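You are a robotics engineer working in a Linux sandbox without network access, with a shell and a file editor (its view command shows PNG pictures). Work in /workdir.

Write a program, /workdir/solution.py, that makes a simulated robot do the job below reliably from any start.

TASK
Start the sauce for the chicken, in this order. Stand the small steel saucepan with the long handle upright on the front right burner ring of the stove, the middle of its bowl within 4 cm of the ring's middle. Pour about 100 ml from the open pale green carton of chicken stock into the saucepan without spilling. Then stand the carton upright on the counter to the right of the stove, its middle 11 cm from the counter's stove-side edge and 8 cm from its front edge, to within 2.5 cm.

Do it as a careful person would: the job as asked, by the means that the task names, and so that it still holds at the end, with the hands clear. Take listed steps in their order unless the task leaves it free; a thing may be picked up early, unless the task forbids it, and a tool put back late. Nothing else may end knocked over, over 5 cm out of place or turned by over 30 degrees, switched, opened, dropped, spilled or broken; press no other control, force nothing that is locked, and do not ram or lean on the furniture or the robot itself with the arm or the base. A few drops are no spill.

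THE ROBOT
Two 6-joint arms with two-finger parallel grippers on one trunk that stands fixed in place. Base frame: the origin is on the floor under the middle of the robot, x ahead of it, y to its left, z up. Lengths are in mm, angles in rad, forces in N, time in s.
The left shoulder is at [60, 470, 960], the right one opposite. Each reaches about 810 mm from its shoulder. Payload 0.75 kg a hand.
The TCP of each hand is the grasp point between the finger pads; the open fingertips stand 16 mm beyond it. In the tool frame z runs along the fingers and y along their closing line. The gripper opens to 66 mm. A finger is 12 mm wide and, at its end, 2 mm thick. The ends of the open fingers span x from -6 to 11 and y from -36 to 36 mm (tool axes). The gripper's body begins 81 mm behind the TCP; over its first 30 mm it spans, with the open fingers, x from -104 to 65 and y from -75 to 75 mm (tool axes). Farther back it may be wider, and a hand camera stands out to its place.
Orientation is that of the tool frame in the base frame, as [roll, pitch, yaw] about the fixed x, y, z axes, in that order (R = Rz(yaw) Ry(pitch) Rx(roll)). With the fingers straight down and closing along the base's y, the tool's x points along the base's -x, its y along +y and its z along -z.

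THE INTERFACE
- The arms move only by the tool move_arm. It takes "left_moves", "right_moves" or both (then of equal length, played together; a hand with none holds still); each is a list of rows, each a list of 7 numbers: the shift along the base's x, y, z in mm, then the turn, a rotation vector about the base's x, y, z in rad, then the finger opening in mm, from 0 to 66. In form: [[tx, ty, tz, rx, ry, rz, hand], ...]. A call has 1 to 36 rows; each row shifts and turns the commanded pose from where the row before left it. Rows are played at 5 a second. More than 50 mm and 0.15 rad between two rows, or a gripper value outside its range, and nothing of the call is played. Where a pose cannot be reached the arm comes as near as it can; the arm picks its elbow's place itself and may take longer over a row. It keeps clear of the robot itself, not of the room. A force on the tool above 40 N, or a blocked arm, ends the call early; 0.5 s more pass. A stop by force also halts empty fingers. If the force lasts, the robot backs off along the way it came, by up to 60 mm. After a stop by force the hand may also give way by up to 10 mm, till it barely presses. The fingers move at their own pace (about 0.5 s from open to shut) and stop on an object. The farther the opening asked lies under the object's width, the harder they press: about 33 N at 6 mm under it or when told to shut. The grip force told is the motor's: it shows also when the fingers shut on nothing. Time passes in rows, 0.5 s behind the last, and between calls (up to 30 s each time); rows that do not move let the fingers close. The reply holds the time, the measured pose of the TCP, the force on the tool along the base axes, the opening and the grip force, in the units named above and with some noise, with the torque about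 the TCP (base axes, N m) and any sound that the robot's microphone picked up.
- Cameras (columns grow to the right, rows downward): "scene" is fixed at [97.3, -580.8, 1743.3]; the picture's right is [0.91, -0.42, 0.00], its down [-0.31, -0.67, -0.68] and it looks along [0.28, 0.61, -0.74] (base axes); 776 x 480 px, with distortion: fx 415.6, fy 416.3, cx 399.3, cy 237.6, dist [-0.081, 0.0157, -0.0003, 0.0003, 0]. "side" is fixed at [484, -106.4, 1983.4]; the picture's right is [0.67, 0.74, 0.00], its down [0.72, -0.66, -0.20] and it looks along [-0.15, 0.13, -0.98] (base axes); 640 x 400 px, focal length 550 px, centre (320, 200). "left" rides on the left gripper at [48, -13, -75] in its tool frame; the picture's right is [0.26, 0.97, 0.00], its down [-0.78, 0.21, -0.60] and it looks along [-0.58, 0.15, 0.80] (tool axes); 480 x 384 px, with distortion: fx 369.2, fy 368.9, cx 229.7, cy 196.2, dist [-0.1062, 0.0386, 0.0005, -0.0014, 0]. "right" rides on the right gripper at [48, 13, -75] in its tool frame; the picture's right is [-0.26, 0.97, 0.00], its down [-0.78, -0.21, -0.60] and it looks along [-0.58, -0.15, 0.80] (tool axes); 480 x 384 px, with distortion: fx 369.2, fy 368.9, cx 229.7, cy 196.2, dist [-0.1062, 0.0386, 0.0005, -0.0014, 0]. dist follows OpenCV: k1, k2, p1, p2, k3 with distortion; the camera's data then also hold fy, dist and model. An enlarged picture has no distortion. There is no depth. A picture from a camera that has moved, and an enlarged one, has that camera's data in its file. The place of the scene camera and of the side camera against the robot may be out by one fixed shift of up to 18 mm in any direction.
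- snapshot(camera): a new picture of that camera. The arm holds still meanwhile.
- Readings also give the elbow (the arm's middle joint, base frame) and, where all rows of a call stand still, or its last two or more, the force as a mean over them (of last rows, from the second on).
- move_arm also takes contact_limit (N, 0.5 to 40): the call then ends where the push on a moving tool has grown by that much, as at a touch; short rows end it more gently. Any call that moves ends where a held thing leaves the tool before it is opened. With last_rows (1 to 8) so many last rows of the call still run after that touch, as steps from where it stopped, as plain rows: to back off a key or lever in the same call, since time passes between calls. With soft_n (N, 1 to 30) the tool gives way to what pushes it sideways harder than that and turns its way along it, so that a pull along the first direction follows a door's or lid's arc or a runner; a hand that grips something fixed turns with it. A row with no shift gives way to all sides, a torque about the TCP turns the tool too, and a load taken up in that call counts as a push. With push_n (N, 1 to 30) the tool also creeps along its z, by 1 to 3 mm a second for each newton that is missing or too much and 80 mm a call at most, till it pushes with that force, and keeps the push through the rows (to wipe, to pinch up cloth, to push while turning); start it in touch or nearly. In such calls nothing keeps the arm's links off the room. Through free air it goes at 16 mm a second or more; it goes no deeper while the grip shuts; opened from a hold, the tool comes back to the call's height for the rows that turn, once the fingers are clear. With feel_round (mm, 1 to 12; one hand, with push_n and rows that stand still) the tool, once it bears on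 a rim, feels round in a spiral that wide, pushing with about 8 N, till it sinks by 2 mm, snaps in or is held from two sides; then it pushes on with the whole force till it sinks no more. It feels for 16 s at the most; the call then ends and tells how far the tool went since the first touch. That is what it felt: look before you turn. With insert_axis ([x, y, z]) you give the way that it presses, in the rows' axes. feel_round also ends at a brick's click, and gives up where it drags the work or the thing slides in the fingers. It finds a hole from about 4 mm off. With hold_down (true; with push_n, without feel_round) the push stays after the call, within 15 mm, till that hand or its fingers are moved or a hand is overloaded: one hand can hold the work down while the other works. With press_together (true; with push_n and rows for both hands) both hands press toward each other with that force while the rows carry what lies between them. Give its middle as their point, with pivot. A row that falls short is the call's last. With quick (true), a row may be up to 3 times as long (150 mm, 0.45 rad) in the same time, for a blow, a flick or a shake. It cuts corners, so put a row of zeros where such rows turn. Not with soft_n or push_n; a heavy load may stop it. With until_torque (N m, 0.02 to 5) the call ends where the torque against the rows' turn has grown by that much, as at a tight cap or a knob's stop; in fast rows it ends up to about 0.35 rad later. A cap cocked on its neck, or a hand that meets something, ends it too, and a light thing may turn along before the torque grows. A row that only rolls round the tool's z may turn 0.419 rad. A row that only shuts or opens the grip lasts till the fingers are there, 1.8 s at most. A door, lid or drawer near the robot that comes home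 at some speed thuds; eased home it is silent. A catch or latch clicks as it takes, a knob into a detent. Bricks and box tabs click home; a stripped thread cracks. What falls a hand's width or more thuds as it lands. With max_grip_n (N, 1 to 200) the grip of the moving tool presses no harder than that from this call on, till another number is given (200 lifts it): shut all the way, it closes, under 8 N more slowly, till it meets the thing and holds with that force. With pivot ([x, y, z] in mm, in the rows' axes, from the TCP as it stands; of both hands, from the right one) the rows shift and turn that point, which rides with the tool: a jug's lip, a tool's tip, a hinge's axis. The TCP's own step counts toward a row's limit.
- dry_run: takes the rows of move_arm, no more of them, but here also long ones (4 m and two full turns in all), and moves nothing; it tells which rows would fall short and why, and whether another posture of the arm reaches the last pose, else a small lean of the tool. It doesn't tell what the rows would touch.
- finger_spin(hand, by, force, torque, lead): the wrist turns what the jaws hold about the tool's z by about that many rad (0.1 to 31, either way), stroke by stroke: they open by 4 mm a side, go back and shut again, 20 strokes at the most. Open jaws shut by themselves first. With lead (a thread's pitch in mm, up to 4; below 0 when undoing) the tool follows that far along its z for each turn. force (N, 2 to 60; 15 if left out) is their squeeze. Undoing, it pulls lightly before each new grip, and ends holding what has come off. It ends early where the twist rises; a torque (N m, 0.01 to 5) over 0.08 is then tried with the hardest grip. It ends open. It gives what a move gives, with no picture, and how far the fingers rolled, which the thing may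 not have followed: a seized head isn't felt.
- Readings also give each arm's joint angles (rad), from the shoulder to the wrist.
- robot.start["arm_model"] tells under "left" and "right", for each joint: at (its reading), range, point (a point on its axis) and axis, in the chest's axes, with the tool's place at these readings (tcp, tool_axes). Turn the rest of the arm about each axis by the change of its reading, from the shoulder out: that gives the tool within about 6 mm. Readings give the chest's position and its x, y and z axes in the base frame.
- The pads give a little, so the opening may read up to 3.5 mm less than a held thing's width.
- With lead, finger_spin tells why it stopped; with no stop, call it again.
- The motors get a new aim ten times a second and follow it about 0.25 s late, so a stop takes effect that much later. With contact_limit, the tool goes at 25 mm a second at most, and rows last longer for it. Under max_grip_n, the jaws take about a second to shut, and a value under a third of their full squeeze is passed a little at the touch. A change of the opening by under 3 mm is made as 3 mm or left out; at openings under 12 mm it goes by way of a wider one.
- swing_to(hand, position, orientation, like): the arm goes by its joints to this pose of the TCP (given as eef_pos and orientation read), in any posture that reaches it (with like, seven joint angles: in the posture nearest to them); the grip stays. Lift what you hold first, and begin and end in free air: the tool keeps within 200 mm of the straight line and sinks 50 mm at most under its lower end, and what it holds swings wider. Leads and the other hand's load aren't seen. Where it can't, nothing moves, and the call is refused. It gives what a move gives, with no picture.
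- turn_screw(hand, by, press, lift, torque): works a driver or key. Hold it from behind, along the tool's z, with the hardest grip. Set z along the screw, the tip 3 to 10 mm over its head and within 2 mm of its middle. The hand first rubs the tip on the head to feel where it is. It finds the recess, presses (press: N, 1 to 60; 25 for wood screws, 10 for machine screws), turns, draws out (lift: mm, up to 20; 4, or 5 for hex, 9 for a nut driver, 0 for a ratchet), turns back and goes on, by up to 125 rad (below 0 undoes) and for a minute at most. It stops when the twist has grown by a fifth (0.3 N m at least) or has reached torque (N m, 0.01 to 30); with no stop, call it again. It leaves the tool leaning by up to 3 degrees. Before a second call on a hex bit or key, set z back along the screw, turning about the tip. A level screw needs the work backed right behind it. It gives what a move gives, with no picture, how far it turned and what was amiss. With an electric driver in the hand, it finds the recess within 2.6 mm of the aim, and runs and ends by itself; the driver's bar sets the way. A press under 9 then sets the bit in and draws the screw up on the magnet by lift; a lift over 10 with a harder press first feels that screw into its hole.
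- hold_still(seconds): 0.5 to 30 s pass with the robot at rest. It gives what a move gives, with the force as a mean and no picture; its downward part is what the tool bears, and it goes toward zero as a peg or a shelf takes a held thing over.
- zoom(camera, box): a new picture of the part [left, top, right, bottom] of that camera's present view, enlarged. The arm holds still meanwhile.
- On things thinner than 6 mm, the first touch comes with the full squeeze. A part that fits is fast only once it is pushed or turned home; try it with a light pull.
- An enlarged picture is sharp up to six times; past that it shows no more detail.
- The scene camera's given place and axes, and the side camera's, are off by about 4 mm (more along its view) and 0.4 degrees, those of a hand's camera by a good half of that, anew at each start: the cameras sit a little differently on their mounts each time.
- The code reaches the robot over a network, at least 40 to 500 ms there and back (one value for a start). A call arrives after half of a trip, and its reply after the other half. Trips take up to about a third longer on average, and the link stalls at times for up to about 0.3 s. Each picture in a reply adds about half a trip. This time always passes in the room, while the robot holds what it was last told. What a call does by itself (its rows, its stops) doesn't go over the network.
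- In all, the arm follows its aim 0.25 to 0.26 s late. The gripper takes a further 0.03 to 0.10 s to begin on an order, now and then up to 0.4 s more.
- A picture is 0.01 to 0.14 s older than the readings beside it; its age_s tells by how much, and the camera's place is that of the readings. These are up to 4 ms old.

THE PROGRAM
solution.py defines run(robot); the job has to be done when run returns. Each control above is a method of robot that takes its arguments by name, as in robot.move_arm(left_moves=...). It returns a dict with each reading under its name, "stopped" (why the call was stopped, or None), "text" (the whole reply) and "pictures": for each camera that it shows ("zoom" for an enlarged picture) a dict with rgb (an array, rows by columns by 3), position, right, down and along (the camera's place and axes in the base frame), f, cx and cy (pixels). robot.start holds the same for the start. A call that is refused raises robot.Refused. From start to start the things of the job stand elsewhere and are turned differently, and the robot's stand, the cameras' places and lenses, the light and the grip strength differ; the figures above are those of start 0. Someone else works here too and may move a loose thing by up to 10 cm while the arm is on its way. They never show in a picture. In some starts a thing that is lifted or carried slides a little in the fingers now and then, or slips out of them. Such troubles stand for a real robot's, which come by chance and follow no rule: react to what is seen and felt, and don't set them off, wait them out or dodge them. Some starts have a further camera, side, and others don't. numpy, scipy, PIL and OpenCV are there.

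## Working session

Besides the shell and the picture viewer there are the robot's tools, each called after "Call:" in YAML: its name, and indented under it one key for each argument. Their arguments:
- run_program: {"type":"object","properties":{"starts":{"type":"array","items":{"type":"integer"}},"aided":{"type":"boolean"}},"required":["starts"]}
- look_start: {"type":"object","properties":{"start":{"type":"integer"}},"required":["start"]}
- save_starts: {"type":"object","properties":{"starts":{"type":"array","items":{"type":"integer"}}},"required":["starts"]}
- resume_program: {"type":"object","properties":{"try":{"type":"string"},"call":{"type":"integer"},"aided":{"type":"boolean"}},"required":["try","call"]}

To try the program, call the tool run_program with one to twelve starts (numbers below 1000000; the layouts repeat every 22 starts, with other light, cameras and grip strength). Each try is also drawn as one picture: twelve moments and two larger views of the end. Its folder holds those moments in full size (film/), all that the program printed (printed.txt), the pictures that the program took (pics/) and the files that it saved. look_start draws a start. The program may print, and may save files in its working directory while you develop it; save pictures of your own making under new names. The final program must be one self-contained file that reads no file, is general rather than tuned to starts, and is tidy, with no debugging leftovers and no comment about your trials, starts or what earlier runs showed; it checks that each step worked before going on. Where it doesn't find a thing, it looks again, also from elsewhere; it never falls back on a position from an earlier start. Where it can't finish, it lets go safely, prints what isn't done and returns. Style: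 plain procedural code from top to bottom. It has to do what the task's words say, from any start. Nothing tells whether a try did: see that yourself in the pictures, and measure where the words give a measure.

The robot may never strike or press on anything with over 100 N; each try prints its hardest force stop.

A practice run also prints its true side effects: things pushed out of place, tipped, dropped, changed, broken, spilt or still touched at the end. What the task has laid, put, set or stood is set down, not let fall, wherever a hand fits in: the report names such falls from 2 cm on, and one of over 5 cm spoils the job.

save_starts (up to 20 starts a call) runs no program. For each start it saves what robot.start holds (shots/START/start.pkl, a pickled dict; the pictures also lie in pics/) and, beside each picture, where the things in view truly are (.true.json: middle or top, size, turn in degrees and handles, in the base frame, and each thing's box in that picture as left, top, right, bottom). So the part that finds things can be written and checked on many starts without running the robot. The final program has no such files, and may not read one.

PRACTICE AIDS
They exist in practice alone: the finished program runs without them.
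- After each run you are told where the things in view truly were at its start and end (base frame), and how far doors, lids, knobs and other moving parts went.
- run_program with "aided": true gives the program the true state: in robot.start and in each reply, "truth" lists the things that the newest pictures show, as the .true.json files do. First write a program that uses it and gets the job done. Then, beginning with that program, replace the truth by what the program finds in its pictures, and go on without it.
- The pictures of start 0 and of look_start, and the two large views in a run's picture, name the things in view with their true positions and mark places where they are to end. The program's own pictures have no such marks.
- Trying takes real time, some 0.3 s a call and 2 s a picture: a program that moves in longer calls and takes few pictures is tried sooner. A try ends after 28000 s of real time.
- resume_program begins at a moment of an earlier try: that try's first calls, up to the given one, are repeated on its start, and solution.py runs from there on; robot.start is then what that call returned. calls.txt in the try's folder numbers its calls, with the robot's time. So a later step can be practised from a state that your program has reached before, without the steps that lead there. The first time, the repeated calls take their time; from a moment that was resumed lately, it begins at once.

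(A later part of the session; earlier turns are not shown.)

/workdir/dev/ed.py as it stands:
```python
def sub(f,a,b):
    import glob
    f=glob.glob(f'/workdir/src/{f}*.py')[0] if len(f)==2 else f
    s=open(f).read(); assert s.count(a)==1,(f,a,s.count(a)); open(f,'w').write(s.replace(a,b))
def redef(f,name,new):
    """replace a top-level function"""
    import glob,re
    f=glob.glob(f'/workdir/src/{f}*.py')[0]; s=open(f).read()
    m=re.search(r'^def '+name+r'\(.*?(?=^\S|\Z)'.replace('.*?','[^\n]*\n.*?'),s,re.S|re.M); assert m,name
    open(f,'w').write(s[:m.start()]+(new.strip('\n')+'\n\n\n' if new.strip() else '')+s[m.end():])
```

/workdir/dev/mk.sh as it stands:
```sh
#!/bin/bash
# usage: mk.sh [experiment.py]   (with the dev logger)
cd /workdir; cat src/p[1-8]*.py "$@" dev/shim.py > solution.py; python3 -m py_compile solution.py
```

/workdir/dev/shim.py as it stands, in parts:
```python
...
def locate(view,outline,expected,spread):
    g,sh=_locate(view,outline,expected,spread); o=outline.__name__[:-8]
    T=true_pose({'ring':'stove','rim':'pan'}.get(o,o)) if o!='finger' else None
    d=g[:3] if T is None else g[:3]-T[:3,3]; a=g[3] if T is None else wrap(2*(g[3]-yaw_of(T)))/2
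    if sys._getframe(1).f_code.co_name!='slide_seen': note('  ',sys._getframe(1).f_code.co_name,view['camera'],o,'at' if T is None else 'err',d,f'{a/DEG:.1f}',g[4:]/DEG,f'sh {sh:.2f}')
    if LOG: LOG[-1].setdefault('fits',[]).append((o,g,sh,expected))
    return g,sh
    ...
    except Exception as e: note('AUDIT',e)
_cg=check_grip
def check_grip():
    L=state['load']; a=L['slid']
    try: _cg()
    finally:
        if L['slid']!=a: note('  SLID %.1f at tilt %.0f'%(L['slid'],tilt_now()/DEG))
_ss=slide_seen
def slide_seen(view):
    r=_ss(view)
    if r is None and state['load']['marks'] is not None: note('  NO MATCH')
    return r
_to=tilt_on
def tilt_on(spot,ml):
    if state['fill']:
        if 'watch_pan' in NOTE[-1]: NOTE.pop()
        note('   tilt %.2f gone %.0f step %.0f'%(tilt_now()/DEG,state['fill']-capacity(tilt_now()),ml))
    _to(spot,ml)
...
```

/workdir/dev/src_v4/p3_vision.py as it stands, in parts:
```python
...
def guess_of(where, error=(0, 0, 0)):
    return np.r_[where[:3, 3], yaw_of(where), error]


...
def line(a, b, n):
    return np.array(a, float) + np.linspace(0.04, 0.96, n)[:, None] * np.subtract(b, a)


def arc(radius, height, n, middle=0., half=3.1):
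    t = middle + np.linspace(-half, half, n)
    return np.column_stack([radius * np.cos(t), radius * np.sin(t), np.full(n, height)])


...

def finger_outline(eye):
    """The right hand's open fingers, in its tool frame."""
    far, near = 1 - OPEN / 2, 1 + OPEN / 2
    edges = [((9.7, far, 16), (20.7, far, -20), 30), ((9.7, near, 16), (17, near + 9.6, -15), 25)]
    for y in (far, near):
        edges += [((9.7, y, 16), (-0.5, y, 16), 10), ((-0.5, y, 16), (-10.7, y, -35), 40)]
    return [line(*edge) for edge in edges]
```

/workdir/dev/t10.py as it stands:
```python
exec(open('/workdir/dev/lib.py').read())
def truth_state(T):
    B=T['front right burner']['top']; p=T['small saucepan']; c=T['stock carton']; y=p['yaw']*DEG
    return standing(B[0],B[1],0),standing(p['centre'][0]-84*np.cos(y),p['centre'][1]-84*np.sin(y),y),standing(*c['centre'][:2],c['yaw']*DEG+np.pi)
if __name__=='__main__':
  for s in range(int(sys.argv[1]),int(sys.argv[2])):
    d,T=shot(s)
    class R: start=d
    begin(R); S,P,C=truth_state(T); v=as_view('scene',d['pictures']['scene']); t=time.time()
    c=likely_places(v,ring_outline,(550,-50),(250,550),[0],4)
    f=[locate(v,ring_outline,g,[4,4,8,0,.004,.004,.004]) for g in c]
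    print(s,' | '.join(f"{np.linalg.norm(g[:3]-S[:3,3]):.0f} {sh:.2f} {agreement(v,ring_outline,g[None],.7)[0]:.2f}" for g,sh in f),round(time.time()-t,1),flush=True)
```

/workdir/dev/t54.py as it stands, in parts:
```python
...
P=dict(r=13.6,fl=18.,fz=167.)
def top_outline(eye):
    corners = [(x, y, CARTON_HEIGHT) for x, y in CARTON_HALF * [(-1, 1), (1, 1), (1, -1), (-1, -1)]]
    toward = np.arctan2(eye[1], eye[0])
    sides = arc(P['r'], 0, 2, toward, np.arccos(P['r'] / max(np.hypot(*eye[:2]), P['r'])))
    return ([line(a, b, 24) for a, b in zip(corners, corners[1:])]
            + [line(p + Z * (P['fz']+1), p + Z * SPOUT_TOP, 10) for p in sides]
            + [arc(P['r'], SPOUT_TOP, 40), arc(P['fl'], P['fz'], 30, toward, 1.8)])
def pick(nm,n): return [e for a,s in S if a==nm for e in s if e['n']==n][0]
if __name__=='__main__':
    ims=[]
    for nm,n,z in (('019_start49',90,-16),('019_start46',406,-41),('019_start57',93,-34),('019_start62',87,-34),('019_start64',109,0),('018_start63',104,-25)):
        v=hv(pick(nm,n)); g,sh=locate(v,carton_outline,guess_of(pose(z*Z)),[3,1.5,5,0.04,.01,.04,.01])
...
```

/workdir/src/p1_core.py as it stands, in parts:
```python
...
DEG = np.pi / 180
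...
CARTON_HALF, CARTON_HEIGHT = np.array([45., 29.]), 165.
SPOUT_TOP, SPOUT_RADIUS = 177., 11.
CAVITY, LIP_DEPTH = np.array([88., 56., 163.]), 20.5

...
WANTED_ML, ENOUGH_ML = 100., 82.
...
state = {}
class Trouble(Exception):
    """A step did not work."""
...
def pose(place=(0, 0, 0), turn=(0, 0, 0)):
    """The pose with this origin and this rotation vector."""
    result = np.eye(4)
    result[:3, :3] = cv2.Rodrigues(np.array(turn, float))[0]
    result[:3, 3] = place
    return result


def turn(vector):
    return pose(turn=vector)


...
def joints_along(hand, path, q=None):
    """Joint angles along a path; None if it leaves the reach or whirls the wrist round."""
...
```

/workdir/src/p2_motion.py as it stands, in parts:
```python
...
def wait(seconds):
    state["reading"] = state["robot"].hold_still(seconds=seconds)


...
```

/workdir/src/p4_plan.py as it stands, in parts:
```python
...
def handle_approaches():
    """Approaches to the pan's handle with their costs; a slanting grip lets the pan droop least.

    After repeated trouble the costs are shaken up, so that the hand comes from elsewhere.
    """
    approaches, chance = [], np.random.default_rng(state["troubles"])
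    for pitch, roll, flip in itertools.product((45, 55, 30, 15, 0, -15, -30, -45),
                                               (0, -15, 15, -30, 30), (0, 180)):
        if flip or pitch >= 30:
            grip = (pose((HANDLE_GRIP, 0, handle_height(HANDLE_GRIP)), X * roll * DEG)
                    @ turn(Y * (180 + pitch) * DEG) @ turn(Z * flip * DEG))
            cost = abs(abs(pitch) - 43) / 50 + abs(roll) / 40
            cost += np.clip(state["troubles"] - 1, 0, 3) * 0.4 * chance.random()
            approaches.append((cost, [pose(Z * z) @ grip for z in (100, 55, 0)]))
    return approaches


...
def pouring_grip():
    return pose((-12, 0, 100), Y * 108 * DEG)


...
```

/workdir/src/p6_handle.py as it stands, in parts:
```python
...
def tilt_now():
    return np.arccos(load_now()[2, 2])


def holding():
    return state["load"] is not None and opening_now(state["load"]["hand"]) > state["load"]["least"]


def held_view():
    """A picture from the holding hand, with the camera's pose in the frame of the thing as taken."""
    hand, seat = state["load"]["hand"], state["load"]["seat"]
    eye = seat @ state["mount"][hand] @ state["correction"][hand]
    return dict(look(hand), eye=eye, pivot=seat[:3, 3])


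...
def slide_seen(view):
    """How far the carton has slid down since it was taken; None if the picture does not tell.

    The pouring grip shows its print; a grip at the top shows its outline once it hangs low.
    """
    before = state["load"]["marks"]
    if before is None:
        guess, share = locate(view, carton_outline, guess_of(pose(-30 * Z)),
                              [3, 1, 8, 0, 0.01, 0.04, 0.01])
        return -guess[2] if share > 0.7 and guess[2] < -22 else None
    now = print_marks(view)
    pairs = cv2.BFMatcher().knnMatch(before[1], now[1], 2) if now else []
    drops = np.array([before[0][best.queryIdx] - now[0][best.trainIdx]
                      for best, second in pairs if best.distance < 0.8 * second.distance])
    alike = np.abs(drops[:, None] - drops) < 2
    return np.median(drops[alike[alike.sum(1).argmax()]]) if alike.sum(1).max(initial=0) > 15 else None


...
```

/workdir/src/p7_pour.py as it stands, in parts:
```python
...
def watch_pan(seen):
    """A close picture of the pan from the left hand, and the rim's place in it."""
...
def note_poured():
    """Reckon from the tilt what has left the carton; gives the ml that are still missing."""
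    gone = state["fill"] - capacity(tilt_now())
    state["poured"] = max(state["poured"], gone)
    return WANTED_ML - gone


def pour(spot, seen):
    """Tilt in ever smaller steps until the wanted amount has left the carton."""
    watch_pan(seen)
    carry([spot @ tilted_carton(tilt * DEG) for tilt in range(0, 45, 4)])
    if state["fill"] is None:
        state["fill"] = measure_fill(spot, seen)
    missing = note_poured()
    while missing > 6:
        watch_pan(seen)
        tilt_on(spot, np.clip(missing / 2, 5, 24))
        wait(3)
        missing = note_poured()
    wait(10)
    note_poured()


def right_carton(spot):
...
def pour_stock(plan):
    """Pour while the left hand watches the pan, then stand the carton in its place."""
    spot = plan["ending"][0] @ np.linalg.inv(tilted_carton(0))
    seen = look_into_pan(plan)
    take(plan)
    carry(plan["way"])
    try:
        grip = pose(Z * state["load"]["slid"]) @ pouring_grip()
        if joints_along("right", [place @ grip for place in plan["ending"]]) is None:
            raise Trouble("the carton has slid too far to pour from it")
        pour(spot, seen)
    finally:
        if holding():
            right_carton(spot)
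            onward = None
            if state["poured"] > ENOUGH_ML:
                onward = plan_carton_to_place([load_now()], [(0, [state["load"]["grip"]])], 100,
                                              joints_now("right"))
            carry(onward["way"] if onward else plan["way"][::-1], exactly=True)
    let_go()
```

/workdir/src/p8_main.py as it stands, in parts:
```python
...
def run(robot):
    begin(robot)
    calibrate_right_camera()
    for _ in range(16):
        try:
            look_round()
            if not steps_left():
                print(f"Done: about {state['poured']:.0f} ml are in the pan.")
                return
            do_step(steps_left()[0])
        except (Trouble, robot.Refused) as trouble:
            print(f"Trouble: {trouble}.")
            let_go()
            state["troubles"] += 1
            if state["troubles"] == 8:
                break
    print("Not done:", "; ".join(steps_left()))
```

```bash
cd /workdir && export OMP_NUM_THREADS=1 && rm -rf dev/src_v5 && cp -r src dev/src_v5 && cat dev/ed.py && python3 - <<'EOF'
exec(open('/workdir/dev/ed.py').read())
sub('p1',"SPOUT_TOP, SPOUT_RADIUS = 177., 11.\n","SPOUT_TOP, SPOUT_RADIUS, SPOUT_OUTSIDE, SPOUT_FLANGE = 177., 11., 12.5, 16.\n")
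sub('p3','''def finger_outline(eye):''','''def top_outline(eye):
    """The far edges of the carton's top and its whole spout, from the hand that holds it."""
    corners = [(x, y, CARTON_HEIGHT) for x, y in CARTON_HALF * [(-1, 1), (1, 1), (1, -1), (-1, -1)]]
    toward, distance = np.arctan2(eye[1], eye[0]), max(np.hypot(*eye[:2]), SPOUT_OUTSIDE)
    sides = arc(SPOUT_OUTSIDE, SPOUT_TOP, 2, toward, np.arccos(SPOUT_OUTSIDE / distance))
    return ([line(a, b, 24) for a, b in zip(corners, corners[1:])]
            + [line(side - 11 * Z, side, 10) for side in sides]
            + [arc(SPOUT_OUTSIDE, SPOUT_TOP, 40), arc(SPOUT_FLANGE, CARTON_HEIGHT, 30, toward, 1.8)])


def finger_outline(eye):''')
sub('p6','''        guess, share = locate(view, carton_outline, guess_of(pose(-30 * Z)),
                              [3, 1, 8, 0, 0.01, 0.04, 0.01])
        return -guess[2] if share > 0.7 and guess[2] < -22 else None
''','''        guess, share = locate(view, top_outline, guess_of(pose((5, 0, -28))),
                              [5, 1.5, 10, 0.04, 0.012, 0.04, 0.012])
        return -guess[2] if share > 0.5 and guess[2] < -20 else None
''')
sub('p6','''a grip at the top shows its outline once it hangs low.''','''a grip at the top shows its spout once it hangs low.''')
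redef('p6','check_grip','''def check_grip():
    """Make sure that the thing is still held, and allow for a slide of the carton from now on.

    The pouring grip has room for a long slide, most of which is kept for the pour itself.
    """
    load = state["load"]
    if not holding():
        raise Trouble(f"the {load['name']} slipped out of the fingers")
    slid = slide_seen(held_view()) if load["name"] == "carton" else None
    if slid is not None and abs(slid - load["slid"]) > 2:
        load.update(slid=slid, grip=pose(Z * (slid - load["slid"])) @ load["grip"])
        allowed = 48 if load["marks"] and state["poured"] > ENOUGH_ML else 18
        if slid > allowed and tilt_now() < 0.1:
            raise Trouble("the carton has slid down in the fingers")
''')
sub('p7','''        grip = pose(Z * state["load"]["slid"]) @ pouring_grip()
        if joints_along("right", [place @ grip for place in plan["ending"]]) is None:
            raise Trouble("the carton has slid too far to pour from it")
''','')
sub('p7','''    wait(10)
    note_poured()
''','''    wait(10)
    note_poured()
    watch_pan(seen)
''')
sub('p4','''@ turn(Y * (180 + pitch) * DEG) @ turn(Z * flip * DEG))''','''@ turn(Y * (180 + pitch) * DEG) @ pose(Z * 5, Z * flip * DEG))''')
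sub('p4','''for z in (100, 55, 0)]))''','''for z in (104, 59, 0)]))''')
sub('p8','range(16)','range(24)')
sub('p8','== 8:','== 14:')
EOF
diff -r dev/src_v5 src
```

```text
def sub(f,a,b):
    import glob
    f=glob.glob(f'/workdir/src/{f}*.py')[0] if len(f)==2 else f
    s=open(f).read(); assert s.count(a)==1,(f,a,s.count(a)); open(f,'w').write(s.replace(a,b))
def redef(f,name,new):
    """replace a top-level function"""
    import glob,re
    f=glob.glob(f'/workdir/src/{f}*.py')[0]; s=open(f).read()
    m=re.search(r'^def '+name+r'\(.*?(?=^\S|\Z)'.replace('.*?','[^\n]*\n.*?'),s,re.S|re.M); assert m,name
    open(f,'w').write(s[:m.start()]+(new.strip('\n')+'\n\n\n' if new.strip() else '')+s[m.end():])
diff -r dev/src_v5/p1_core.py src/p1_core.py
39c39
< SPOUT_TOP, SPOUT_RADIUS = 177., 11.
---
> SPOUT_TOP, SPOUT_RADIUS, SPOUT_OUTSIDE, SPOUT_FLANGE = 177., 11., 12.5, 16.
diff -r dev/src_v5/p3_vision.py src/p3_vision.py
251a252,261
> def top_outline(eye):
>     """The far edges of the carton's top and its whole spout, from the hand that holds it."""
>     corners = [(x, y, CARTON_HEIGHT) for x, y in CARTON_HALF * [(-1, 1), (1, 1), (1, -1), (-1, -1)]]
>     toward, distance = np.arctan2(eye[1], eye[0]), max(np.hypot(*eye[:2]), SPOUT_OUTSIDE)
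>     sides = arc(SPOUT_OUTSIDE, SPOUT_TOP, 2, toward, np.arccos(SPOUT_OUTSIDE / distance))
>     return ([line(a, b, 24) for a, b in zip(corners, corners[1:])]
>             + [line(side - 11 * Z, side, 10) for side in sides]
>             + [arc(SPOUT_OUTSIDE, SPOUT_TOP, 40), arc(SPOUT_FLANGE, CARTON_HEIGHT, 30, toward, 1.8)])
> 
> 
diff -r dev/src_v5/p4_plan.py src/p4_plan.py
34c34
<                     @ turn(Y * (180 + pitch) * DEG) @ turn(Z * flip * DEG))
---
>                     @ turn(Y * (180 + pitch) * DEG) @ pose(Z * 5, Z * flip * DEG))
37c37
<             approaches.append((cost, [pose(Z * z) @ grip for z in (100, 55, 0)]))
---
>             approaches.append((cost, [pose(Z * z) @ grip for z in (104, 59, 0)]))
diff -r dev/src_v5/p6_handle.py src/p6_handle.py
85c85
<     The pouring grip shows its print; a grip at the top shows its outline once it hangs low.
---
>     The pouring grip shows its print; a grip at the top shows its spout once it hangs low.
89,91c89,91
<         guess, share = locate(view, carton_outline, guess_of(pose(-30 * Z)),
<                               [3, 1, 8, 0, 0.01, 0.04, 0.01])
<         return -guess[2] if share > 0.7 and guess[2] < -22 else None
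---
>         guess, share = locate(view, top_outline, guess_of(pose((5, 0, -28))),
>                               [5, 1.5, 10, 0.04, 0.012, 0.04, 0.012])
>         return -guess[2] if share > 0.5 and guess[2] < -20 else None
101c101,104
<     """Make sure that the thing is still held, and allow for a slide of the carton from now on."""
---
>     """Make sure that the thing is still held, and allow for a slide of the carton from now on.
> 
>     The pouring grip has room for a long slide, most of which is kept for the pour itself.
>     """
108,109c111,113
<         if load["seat"][2, 3] + slid > CARTON_HEIGHT - 12 and tilt_now() < 0.1:
<             raise Trouble("the carton has slid down to the fingertips")
---
>         allowed = 48 if load["marks"] and state["poured"] > ENOUGH_ML else 18
>         if slid > allowed and tilt_now() < 0.1:
>             raise Trouble("the carton has slid down in the fingers")
diff -r dev/src_v5/p7_pour.py src/p7_pour.py
109a110
>     watch_pan(seen)
128,130d128
<         grip = pose(Z * state["load"]["slid"]) @ pouring_grip()
<         if joints_along("right", [place @ grip for place in plan["ending"]]) is None:
<             raise Trouble("the carton has slid too far to pour from it")
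diff -r dev/src_v5/p8_main.py src/p8_main.py
57c57
<     for _ in range(16):
---
>     for _ in range(24):
68c68
<             if state["troubles"] == 8:
---
>             if state["troubles"] == 14:
```

```bash
cd /workdir && export OMP_NUM_THREADS=1 && sed -i "s/T=true_pose({'ring':'stove','rim':'pan'}.get(o,o)) if o!='finger' else None/T=true_pose({'ring':'stove','rim':'pan'}.get(o,o)) if o not in ('finger','top') else None/" dev/shim.py && grep -n "not in ('finger'" dev/shim.py | cut -c1-60 && bash dev/mk.sh
cat dev/t12.py | head -40
```

```text
32:    T=true_pose({'ring':'stove','rim':'pan'}.get(o,o)) if
exec(open('/workdir/dev/t10.py').read().split("if __name__")[0])
def gs(p):
    if p is None: return 'NONE'
    z=p['approach'][0][:3,2]; return f"{p['hand'][0]} c{p['cost']:.1f} z{z.round(1)} e{ease(p['qs']):.2f} g{arm_clearance(p['hand'],p['qs'],surroundings(but=p['name'])):.0f} yaw{yaw_of(p['ending'][0])/DEG:.0f}"
if __name__=='__main__':
  for s in range(int(sys.argv[1]),int(sys.argv[2])):
    d,T=shot(s)
    class R: start=d
    begin(R); S,P,C=truth_state(T); state['stove']=S; t=time.time()
    b=[plan_view("right", apply(S,(0,50,0)), h + np.array([0, -12, 12]), (55, 65, 45), (350, 400, 460)) is not None for h in (50,15,80,-15)]
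    state.update(pan=P,carton=C)
    p=plan_pan_to_ring(); t1=time.time()-t; state['pan']=p['ending'][0]
    goals=pouring_goals(state['pan']); direct=plan_pouring(C,goals); st=plan_carton_to_stage(goals); t2=time.time()-t
    print(s,'PAN',gs(p),'| dir',direct and round(direct['cost'],1),'| STAGE',gs(st),end=' ')
    if st:
        state['carton']=st['ending'][0]; plan=plan_pouring(state['carton'],goals); heading=yaw_of(plan['ending'][0])
        balls = np.vstack([arm_balls("right", q) for q in plan["qs"][::2]])
        swept = np.array([(x, y, 0, 0, r, z - r, z + r) for x, y, z, r in balls])
        busy = [(np.eye(4), swept)] + [carton_blocks(place) for place in plan["ending"]]
        q = plan_view("left", apply(state["pan"], Z * 35), heading / DEG - np.array([85, 65, 105, 45]),(54, 48, 60), (300, 360, 430, 500), busy)
        eye=None if q is None else ((tool_pose('left',q)@state['mount']['left'])[:3,3]-S[:3,3]).round()
        on=plan_carton_to_place([plan['ending'][0]],[(0,plan['approach'][-1:])],100,plan['qs'][-len(plan['ending'])])
        print('| POUR',gs(plan).replace('z[ 1.   0.  -0.3]',''),'| ON',gs(on).replace('z[ 1.   0.  -0.3]',''),end=' ')
    print(round(t1),round(t2),round(time.time()-t),flush=True)
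```

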